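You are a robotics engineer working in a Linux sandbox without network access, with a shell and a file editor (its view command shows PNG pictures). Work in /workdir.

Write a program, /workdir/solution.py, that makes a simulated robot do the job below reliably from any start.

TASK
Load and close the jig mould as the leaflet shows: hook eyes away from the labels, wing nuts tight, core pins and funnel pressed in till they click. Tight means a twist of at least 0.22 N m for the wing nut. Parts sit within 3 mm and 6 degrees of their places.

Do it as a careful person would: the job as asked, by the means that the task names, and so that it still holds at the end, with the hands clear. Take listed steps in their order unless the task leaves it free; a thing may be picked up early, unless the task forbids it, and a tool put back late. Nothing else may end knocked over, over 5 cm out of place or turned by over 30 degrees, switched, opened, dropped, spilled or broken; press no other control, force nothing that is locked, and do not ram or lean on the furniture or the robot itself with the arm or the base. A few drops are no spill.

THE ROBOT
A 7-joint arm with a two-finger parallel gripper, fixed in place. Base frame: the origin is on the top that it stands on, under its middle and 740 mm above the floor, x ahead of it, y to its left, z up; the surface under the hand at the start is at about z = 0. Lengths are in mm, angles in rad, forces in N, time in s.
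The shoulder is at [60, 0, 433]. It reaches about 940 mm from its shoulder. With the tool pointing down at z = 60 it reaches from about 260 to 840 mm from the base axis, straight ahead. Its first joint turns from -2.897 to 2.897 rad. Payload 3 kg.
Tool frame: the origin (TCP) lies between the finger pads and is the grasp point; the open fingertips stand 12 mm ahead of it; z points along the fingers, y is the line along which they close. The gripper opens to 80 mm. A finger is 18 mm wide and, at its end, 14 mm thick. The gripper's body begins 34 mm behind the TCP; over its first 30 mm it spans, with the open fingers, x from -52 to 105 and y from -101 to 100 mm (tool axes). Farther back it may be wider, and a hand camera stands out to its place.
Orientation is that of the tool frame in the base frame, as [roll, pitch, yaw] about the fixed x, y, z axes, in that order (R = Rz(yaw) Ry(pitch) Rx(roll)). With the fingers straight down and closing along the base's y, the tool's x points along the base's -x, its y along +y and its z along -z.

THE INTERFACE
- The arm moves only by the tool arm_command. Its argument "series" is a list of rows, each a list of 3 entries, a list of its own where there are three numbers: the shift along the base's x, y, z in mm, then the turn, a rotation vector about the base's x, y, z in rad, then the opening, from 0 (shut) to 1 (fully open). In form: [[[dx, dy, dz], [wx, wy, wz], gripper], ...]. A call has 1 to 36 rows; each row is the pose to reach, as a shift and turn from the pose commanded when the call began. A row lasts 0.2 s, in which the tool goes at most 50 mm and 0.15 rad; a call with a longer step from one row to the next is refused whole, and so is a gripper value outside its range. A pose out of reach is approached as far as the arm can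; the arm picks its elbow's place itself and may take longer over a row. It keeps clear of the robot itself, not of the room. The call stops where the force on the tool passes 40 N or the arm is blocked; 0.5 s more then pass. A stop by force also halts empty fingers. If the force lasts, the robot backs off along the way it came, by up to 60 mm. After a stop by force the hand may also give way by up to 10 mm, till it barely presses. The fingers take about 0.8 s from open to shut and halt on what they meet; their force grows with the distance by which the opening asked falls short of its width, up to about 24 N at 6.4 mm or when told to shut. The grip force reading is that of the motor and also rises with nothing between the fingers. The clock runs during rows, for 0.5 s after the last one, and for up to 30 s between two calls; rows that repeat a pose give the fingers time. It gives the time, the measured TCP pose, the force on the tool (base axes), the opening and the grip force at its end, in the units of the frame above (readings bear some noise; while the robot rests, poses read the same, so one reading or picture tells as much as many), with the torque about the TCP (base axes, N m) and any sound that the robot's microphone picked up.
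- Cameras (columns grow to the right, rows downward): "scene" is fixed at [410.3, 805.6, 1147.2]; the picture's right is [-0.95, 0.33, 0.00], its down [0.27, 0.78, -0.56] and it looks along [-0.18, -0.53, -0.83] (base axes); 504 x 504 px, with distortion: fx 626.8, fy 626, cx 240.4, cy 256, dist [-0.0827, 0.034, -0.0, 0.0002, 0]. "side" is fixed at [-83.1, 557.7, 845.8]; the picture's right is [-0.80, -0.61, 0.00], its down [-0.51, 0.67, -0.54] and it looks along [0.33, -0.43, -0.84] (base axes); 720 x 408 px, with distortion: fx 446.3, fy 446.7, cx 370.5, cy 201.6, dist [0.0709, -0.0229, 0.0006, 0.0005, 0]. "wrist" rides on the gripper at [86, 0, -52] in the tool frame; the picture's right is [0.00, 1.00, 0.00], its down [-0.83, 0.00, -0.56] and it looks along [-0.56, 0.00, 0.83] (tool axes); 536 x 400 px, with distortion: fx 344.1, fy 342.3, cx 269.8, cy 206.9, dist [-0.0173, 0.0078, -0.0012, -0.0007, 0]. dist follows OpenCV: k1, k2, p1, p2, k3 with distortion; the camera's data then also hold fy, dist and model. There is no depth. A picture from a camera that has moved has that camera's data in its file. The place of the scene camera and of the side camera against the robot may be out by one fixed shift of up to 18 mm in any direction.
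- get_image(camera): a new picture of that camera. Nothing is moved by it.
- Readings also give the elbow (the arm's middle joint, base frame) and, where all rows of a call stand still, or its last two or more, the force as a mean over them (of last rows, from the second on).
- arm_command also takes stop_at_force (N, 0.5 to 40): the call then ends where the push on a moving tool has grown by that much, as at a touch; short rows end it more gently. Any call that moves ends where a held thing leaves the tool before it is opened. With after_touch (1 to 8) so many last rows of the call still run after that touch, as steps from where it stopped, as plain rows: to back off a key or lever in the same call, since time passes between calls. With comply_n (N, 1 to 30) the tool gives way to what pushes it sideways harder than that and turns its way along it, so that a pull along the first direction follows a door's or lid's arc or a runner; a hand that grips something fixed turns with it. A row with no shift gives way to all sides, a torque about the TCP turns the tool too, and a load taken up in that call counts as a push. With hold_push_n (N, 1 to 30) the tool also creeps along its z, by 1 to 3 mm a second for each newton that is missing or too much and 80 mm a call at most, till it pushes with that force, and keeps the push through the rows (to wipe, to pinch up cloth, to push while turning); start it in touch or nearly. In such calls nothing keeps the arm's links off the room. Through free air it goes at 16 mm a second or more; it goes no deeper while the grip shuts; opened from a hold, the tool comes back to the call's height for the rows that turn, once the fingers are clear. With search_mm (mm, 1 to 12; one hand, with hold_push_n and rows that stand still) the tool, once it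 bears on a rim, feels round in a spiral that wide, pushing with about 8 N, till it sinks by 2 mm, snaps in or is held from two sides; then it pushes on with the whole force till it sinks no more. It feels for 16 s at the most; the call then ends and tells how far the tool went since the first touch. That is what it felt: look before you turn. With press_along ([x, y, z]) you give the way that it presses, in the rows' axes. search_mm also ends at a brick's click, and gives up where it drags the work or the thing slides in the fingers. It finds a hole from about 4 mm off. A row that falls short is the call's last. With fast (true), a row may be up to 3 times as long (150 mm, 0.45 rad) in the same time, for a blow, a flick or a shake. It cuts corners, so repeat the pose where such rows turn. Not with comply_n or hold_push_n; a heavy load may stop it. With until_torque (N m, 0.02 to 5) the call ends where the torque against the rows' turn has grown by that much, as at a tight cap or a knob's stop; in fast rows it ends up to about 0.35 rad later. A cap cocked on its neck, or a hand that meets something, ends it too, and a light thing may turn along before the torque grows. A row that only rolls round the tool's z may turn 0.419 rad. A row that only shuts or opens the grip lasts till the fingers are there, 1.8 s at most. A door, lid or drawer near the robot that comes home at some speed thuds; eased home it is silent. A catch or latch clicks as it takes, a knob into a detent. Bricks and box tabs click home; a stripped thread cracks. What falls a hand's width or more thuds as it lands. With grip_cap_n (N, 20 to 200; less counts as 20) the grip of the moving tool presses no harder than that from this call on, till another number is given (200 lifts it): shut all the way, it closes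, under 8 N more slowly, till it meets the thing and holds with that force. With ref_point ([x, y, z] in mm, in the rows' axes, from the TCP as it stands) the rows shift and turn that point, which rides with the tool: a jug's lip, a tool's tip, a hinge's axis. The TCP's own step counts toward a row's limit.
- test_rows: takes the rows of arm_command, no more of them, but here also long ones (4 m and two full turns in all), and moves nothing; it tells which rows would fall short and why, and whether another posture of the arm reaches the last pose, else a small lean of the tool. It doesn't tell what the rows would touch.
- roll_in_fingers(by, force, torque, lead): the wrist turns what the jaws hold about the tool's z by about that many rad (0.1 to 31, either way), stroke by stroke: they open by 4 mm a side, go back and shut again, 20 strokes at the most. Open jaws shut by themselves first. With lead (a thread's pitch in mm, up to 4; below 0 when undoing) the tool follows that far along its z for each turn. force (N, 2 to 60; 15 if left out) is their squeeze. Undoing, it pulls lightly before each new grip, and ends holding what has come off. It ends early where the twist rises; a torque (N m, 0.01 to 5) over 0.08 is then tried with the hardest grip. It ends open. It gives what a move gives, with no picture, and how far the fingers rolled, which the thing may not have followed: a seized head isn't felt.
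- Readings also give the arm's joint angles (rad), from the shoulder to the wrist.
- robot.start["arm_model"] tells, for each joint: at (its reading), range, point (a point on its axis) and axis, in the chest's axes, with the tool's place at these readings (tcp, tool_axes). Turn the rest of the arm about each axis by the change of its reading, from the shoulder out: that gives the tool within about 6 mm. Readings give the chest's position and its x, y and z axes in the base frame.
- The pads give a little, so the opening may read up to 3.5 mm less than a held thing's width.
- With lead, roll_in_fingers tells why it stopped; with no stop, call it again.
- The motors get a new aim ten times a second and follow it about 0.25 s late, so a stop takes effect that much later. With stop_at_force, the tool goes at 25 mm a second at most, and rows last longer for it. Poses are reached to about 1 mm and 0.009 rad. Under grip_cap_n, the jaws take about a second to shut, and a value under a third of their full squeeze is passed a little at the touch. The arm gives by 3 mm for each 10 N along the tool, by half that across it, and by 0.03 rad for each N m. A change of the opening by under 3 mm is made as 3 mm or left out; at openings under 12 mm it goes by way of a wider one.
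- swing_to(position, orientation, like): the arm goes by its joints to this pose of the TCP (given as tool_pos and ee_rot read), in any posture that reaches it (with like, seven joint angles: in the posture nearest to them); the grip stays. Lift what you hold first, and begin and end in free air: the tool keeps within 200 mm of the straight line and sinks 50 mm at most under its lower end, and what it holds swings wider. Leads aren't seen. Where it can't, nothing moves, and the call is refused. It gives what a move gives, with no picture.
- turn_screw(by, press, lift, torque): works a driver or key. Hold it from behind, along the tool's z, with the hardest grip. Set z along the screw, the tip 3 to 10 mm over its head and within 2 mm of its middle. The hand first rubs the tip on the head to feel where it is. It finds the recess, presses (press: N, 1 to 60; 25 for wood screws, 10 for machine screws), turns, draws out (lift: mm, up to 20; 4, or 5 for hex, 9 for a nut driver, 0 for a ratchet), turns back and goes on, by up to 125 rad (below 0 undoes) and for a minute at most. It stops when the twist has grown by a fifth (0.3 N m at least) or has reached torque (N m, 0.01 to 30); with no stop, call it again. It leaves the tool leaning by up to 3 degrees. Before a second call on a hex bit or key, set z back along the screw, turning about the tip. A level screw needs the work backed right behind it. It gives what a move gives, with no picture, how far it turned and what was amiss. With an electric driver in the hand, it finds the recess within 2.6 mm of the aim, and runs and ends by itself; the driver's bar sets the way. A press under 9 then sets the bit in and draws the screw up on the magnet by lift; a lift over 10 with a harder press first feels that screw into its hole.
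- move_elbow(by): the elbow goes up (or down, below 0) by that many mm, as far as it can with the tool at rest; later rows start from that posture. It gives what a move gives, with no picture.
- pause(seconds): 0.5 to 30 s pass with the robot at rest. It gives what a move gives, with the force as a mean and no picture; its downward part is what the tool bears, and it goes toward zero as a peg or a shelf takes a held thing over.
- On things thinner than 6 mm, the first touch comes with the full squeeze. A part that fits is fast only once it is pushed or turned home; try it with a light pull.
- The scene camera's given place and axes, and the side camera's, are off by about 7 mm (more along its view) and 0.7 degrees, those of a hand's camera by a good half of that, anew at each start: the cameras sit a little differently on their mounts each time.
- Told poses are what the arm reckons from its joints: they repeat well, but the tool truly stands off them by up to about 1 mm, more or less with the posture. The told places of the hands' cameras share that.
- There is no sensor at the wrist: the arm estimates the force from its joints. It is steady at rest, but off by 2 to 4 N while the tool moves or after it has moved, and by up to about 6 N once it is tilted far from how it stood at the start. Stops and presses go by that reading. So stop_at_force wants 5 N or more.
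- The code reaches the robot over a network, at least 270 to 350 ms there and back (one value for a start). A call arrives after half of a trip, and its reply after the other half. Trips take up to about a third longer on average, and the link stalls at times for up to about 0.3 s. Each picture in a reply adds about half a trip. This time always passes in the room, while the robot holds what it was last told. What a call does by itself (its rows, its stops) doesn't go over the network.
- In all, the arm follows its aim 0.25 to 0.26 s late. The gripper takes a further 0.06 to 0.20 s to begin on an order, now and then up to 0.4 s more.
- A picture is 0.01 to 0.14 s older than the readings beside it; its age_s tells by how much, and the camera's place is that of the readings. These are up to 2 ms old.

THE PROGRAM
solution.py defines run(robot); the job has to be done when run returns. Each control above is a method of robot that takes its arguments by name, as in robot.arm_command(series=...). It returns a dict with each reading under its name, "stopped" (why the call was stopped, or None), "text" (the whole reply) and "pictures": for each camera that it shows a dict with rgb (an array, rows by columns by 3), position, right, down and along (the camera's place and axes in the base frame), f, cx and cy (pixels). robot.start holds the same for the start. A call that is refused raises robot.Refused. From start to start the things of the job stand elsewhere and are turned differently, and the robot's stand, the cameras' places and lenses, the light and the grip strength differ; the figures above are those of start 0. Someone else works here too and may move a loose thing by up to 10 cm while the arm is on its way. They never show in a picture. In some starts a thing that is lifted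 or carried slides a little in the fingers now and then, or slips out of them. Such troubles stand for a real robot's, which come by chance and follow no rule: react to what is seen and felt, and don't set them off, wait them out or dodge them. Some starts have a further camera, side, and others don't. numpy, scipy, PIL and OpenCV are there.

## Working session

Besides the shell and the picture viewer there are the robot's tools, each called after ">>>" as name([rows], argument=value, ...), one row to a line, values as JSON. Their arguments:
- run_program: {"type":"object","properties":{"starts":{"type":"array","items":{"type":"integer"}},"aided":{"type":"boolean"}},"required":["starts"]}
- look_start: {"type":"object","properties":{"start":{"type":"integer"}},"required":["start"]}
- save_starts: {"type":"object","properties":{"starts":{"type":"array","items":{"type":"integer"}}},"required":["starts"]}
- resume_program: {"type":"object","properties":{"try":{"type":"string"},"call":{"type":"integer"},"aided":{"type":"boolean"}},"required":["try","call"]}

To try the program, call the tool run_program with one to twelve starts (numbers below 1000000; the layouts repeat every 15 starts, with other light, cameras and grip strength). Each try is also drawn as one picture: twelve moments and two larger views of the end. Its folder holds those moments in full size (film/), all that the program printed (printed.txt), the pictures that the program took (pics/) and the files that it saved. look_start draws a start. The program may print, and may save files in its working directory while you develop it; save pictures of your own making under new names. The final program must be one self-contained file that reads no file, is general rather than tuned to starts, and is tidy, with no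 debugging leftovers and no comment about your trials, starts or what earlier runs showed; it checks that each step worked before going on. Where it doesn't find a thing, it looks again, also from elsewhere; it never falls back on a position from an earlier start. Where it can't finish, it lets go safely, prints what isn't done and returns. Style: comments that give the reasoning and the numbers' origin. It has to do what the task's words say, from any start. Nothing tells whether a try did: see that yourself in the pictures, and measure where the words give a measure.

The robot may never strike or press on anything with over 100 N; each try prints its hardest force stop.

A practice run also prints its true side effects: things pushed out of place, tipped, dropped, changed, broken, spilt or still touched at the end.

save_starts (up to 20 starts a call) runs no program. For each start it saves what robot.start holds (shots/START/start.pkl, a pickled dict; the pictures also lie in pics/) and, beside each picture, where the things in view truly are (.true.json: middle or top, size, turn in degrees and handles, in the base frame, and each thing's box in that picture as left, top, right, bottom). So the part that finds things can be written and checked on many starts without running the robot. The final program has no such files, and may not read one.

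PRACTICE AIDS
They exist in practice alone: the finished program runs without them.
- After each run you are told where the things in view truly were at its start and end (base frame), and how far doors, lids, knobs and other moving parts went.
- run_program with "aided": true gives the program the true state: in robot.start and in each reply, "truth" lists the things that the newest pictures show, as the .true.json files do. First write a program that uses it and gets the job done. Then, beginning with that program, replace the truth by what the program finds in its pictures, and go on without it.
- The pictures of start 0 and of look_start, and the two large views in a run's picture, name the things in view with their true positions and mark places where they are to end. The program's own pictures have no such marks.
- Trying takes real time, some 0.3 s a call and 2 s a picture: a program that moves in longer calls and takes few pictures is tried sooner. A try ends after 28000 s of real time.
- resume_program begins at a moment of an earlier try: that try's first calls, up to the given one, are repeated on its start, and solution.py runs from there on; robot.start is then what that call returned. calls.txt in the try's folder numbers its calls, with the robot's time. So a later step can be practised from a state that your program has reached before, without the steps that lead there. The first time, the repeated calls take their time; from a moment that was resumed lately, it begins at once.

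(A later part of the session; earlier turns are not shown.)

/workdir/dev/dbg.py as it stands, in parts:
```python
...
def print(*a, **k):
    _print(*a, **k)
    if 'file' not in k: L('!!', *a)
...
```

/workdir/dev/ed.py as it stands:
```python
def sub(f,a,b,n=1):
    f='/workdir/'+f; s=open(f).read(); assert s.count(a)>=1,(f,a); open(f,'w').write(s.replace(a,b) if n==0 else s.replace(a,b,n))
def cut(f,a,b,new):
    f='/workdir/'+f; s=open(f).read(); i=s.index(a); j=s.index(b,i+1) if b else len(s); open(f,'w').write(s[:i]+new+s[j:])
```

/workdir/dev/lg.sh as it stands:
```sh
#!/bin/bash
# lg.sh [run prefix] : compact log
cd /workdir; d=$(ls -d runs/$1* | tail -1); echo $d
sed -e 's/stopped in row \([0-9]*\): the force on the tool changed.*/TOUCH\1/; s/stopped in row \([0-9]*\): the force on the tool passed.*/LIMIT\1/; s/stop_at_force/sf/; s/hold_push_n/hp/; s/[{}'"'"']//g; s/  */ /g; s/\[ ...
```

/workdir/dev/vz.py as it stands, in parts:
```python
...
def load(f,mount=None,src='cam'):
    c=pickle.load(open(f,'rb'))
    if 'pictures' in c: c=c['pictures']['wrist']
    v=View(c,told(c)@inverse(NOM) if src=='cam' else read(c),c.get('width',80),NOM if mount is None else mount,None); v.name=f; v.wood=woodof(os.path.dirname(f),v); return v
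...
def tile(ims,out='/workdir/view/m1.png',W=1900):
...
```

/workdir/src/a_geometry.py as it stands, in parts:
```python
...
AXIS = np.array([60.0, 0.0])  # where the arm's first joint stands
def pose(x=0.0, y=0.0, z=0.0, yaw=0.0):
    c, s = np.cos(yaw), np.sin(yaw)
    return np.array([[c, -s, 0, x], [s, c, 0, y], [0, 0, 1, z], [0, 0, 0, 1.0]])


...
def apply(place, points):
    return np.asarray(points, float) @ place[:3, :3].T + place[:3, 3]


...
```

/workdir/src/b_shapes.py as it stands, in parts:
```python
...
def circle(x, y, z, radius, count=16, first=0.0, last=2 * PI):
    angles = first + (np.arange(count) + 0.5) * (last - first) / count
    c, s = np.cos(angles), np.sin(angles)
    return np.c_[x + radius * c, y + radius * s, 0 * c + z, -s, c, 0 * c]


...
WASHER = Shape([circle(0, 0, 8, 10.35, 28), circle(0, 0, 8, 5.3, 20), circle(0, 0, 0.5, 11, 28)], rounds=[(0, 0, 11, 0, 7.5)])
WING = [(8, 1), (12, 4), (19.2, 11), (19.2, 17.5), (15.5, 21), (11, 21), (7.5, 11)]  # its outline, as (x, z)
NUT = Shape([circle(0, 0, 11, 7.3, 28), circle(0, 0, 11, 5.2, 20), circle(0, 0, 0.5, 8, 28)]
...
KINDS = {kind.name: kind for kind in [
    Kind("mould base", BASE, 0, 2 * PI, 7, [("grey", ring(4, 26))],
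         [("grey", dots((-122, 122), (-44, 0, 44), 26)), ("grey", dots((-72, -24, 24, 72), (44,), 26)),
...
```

View /workdir/view/m1.png

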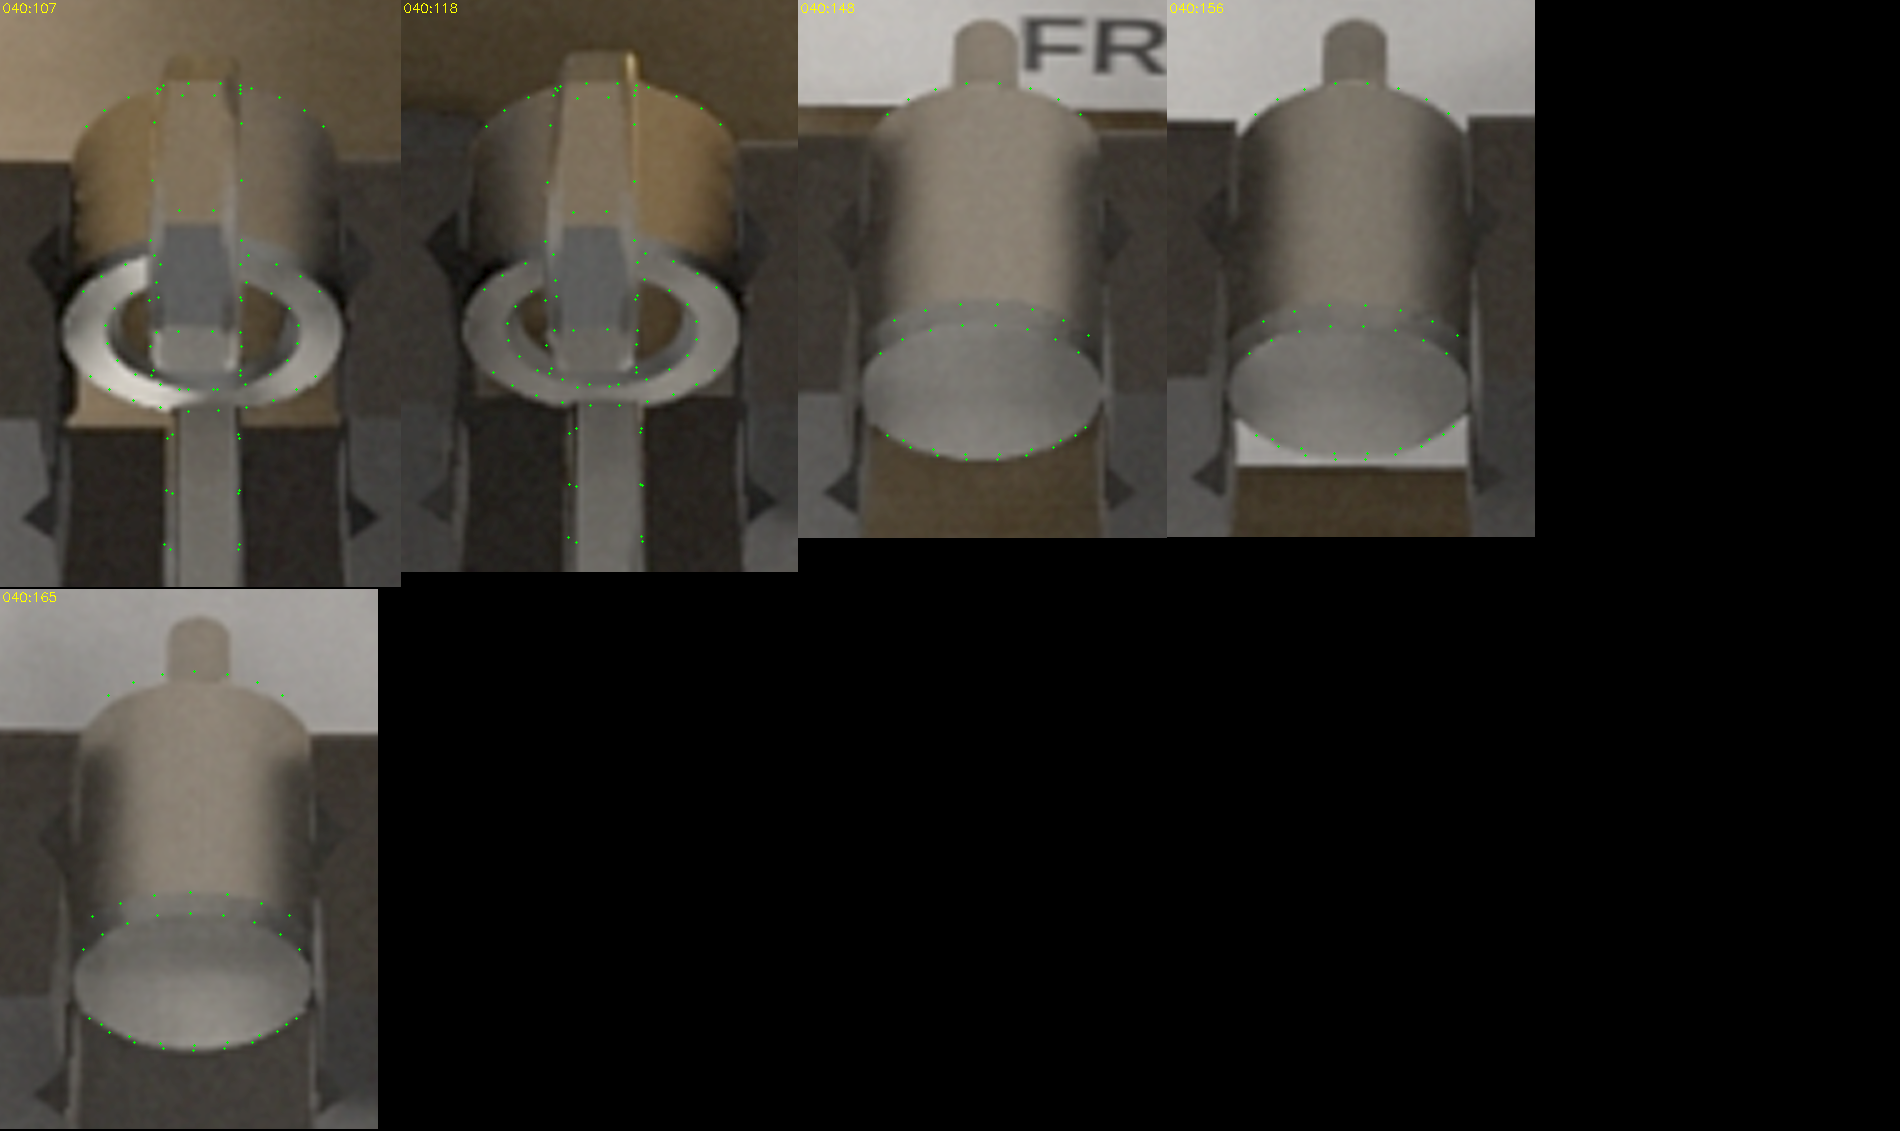

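```bash
cd /workdir; python - <<'E'
import sys; sys.path.insert(0,'dev')
from ed import *
sub('src/b_shapes.py','(19.2, 11), (19.2, 17.5), (15.5, 21)','(19, 10.3), (18.8, 18), (15.5, 21)')
E
W=150 dev/lg.sh 041 | cut -c1-130 | tail -120
```

```text
[715] v122 mould 0.67 [244.41 69.04 0.55] -90.25
[715] v122 nut gap 6.88 -34 err [-0.1 1.1 0.1] -0.0
[720] borne 0.03 w 15.1
[725] borne 0.03 w 38.2
[730] borne -0.01 w 15.1
[735] borne -0.03 w 38.2
[740] borne 0.03 w 14.3
[741] v123 mould 0.61 [244.42 68.61 0.33] -90.27
[741] v123 nut gap 5.51 -46 err [-1.1 0.7 0.5] 0.4
[746] borne -0.04 w 15.1
[750] cmd until_torque: 0.45 z 69.8 F [4.8, 1.2, 0.3] T -0.14 w 38.2 out of reach, approached as fa
[751] borne 0.02 w 38.2
[756] borne 0.03 w 14.3
[757] cmd z 69.5 F [-0.8, -0.6, 2.2] T -0.12 w 50.2 out of reach, approached as fa
[760] cmd until_torque: 0.45 z 70.6 F [0.5, -0.7, 0.7] T -0.05 w 14.0 out of reach, approached as fa
[761] borne 0.03 w 14.0
[763] cmd z 70.7 F [0.5, 0.4, 1.5] T -0.18 w 14.3 stopped in row 1: the held thing left the tool; the commande left the tool; the 
[765] borne -0.01 w 14.0
[766] v124 mould 0.58 [244.65 68.15 0.32] -90.06
[766] v124 nut gap 4.41 -90 err [-0.5 1.2 -0.6] -178.7
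[771] borne 0.02 w 38.0
[776] borne 0.02 w 15.1
[781] borne 0.00 w 38.2
[786] borne -0.01 w 14.0
[790] cmd until_torque: 0.45 z 70.2 F [7.3, 3.8, 2.1] T -0.05 w 14.0 out of reach, approached as fa
[791] borne 0.00 w 14.0
[792] v125 mould 0.71 [245.03 67.38 0.34] -89.09
[792] v125 nut gap 3.79 -76 err [-0.2 1.1 0.8] -179.5
[797] borne -0.09 w 38.0
[802] borne 0.04 w 14.8
[807] borne -0.09 w 36.9
[812] borne 0.09 w 14.0
[816] cmd until_torque: 0.45 z 69.9 F [0.5, 0.8, 0.2] T 0.0 w 14.0 stopped in row 2: the held thing left the tool; the commande le
[817] borne 0.01 w 14.0
[818] v126 mould 0.57 [245.54 67.61 0.42] -88.96
[818] v126 nut gap 2.62 -25 err [-0.4 1.3 0.7] 179.2
[823] borne -0.03 w 14.8
[827] borne 0.07 w 36.9
[832] borne -0.03 w 14.8
[836] cmd until_torque: 0.45 z 70.0 F [0.3, -3.2, 2.1] T -0.07 w 36.7 out of reach, approached as fa
[837] borne 0.03 w 36.7
[842] borne 0.01 w 14.0
[843] v127 mould 0.71 [245.43 67.13 0.4] -89.03
[843] v127 nut gap 1.3 -43 err [-0.7 0.8 0.4] -179.4
[848] borne 0.07 w 15.1
[853] borne 0.11 w 36.9
[858] borne 0.01 w 14.8
[859] v128 mould 0.69 [245.36 66.84 0.28] -89.04
[859] v128 nut gap 1.62 -60 err [-0.8 0.5 1.6] 0.7
[864] borne 0.13 w 36.7
[869] borne 0.03 w 14.0
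[874] borne 0.16 w 14.0
[879] borne 0.26 w 14.3
[880] v129 mould 0.71 [245.48 66.93 0.34] -88.74
[880] v129 nut gap -0.13 -9 err [-0. 0.5 0.9] 0.5
 step 0.8 159 14.6 -0.1 [0.1, 0.2, -1.2]
 step 0.6 148 14.0 -0.11 [-0.3, 0.0, -0.3]
 step 0.4 137 14.0 0.19 [-1.1, -0.2, 1.7]
 step 0.2 125 14.3 0.0 [0.2, 0.0, 1.7]
 step -0.0 114 14.3 0.23 [-1.2, 0.1, 2.4]
[889] borne 0.32 w 14.3
[890] v130 mould 0.74 [245.31 66.78 0.27] -88.95
[890] v130 nut gap -0.41 -37 err [-0.6 0.4 0.6] -0.1
 step 0.3 132 14.6 -0.19 [-1.2, -2.7, 3.4]
 step 0.1 120 14.0 0.19 [0.2, -0.7, 0.6]
 step -0.1 114 14.3 0.26 [0.6, -0.8, 0.1]
[897] borne 0.36 w 14.3
[898] v131 mould 0.6 [245.57 66.52 0.47] -88.84
[898] v131 nut gap -0.42 -40 err [-0.1 0.1 0.8] 0.4
 step 0.3 129 14.3 -0.12 [-1.2, -0.7, 0.2]
 step 0.1 118 13.8 0.06 [0.3, -0.5, 1.6]
[904] borne 0.15 w 13.8
[905] v132 mould 0.75 [245.7 66.83 0.43] -88.86
[905] v132 nut gap -0.67 -39 err [-0. 0.5 0.5] 0.7
 step 0.3 130 14.8 -0.03 [0.3, -1.8, 2.7]
 step 0.1 118 14.0 0.0 [-0.7, -1.0, 1.4]
[911] borne 0.17 w 14.0
[912] v133 mould 0.74 [245.41 66.96 0.18] -88.83
[912] v133 nut gap -0.55 -40 err [-0.3 0.6 0.3] 0.4
 step 0.3 129 14.3 -0.25 [0.7, 0.8, 0.3]
 step 0.1 118 13.8 0.02 [0.1, -0.6, 1.1]
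[918] borne 0.27 w 13.8
[919] v134 mould 0.79 [245.53 66.95 0.15] -88.85
[919] v134 nut gap -0.5 -39 err [-0.2 0.6 0.4] 0.5
 step 0.3 129 14.8 -0.06 [-0.2, -1.5, 1.6]
 step 0.1 120 14.0 0.07 [1.7, -0.2, -0.3]
[925] borne 0.15 w 14.0
[926] v135 mould 0.75 [245.66 66.93 0.3] -88.88
[926] v135 nut gap -0.36 -39 err [-0.1 0.6 0.6] 0.6
 step 0.3 129 14.3 -0.1 [1.2, 0.1, 0.7]
 step 0.1 118 13.8 0.1 [-0.8, -0.7, -0.7]
[932] borne 0.17 w 13.8
[933] v136 mould 0.78 [245.54 67. 0.33] -88.85
[933] v136 nut gap -0.56 -39 err [-0.2 0.6 0.5] 0.7
 step 0.3 129 14.6 0.03 [-1.2, -1.5, 4.1]
 step 0.1 118 14.0 -0.03 [1.4, -0.3, 1.4]
[939] borne 0.14 w 14.0
[940] v137 mould 0.74 [245.63 66.93 0.23] -88.87
[940] v137 nut gap -0.63 -39 err [-0.1 0.6 0.3] 0.8
 step 0.3 129 14.3 -0.26 [-0.8, -4.4, 0.5]
 step 0.1 118 13.8 0.06 [0.1, -1.6, 0.7]
[946] borne 0.17 w 13.8
[947] v138 mould 0.78 [245.56 67.11 0.25] -88.82
[947] v138 nut gap -0.45 -39 err [-0.1 0.7 0.5] 0.5
 step 0.3 129 14.6 -0.09 [1.6, 4.1, -0.3]
 step 0.1 118 14.0 0.13 [3.2, 1.7, 1.3]
[953] borne 0.18 w 14.0
[954] v139 mould 0.75 [245.39 66.97 0.31] -88.9
[954] v139 nut gap -0.53 -40 err [-0.4 0.6 0.5] 0.4
 step 0.3 129 14.6 -0.01 [-1.5, -0.9, 2.0]
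 step 0.1 118 14.0 0.16 [-0.9, -0.5, 0.8]
[960] borne 0.09 w 14.0
[961] v140 mould 0.74 [245.56 67.1 0.17] -88.87
[961] v140 nut gap -0.69 -40 err [-0.2 0.7 0.2] 0.3
 step 0.3 129 14.6 -0.07 [-2.7, -1.8, 1.5]
 step 0.1 118 14.0 0.01 [-0.8, 0.2, -0.2]
[967] borne 0.20 w 14.0
[968] v141 mould 0.75 [245.5 67.04 0.13] -88.72
[968] v141 nut gap -0.86 -39 err [0. 0.6 -0.] 0.9
[968] !! Stopped: the wing nut does not get tight. Not done: tightening the wing nuts.
```

```bash
cd /workdir; ls shots | tr '\n' ' '; cat > dev/t17.py <<'E'
from vz import *
import json
ims=[]
for s in range(15):
    d=f'/workdir/shots/{s}' if os.path.exists(f'/workdir/shots/{s}') else None
    T={}
    for f in glob.glob(d+'/**/*.true.json',recursive=True):
        j=json.load(open(f)); j=j if isinstance(j,list) else j.get('things',j.get('truth'))
        for t in j: T[(t['name'],tuple(t['centre'][:2]))]=t
    im=np.full((420,380,3),255,np.uint8); px=lambda p:(int((p[0]+100)*.45),int((470-p[1])*.42))
    def rect(c,sz,yaw,col):
        P=apply(pose(*c[:2],0,np.radians(yaw)),[(a*sz[0]/2,b*sz[1]/2,0) for a,b in((1,1),(1,-1),(-1,-1),(-1,1))]); cv2.polylines(im,[np.array([px(p) for p in P])],True,col,1)
    rect((-25,45),(348,350),0,(180,180,180)); cv2.circle(im,px(AXIS),int(215*.43),(200,200,255))
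    for t in T.values():
        n=t['name']; col=(0,0,255) if n=='mould base' else (255,0,0) if 'cover' in n else (0,140,0) if 'insert' in n else (0,140,255) if 'washer' in n or 'nut' in n else (0,0,0)
        if 'size' in t: rect(t['centre'],t['size'],t['yaw'],col)
    cv2.putText(im,str(s),(3,14),0,.5,0); ims.append(im)
    if s==0: print(sorted({(t['name'],tuple(t.get('size',()))) for t in T.values()}))
tile(ims)
E
cd dev; python t17.py
```

```text
0 1 10 11 12 13 14 15 2 3 4 5 6 7 8 9 [('cavity insert', (32.0, 72.0, 18.0)), ('dowel pin', (12.0, 12.0, 40.0)), ('heavy jig hook', (21.0, 56.0, 3.0)), ('mould base', (260.0, 104.0, 63.0)), ('mould cover', (260.0, 76.0, 32.0)), ('thick washer', (22.0, 22.0, 8.0)), ('wing nut', (38.0, 16.0, 21.0))]
```

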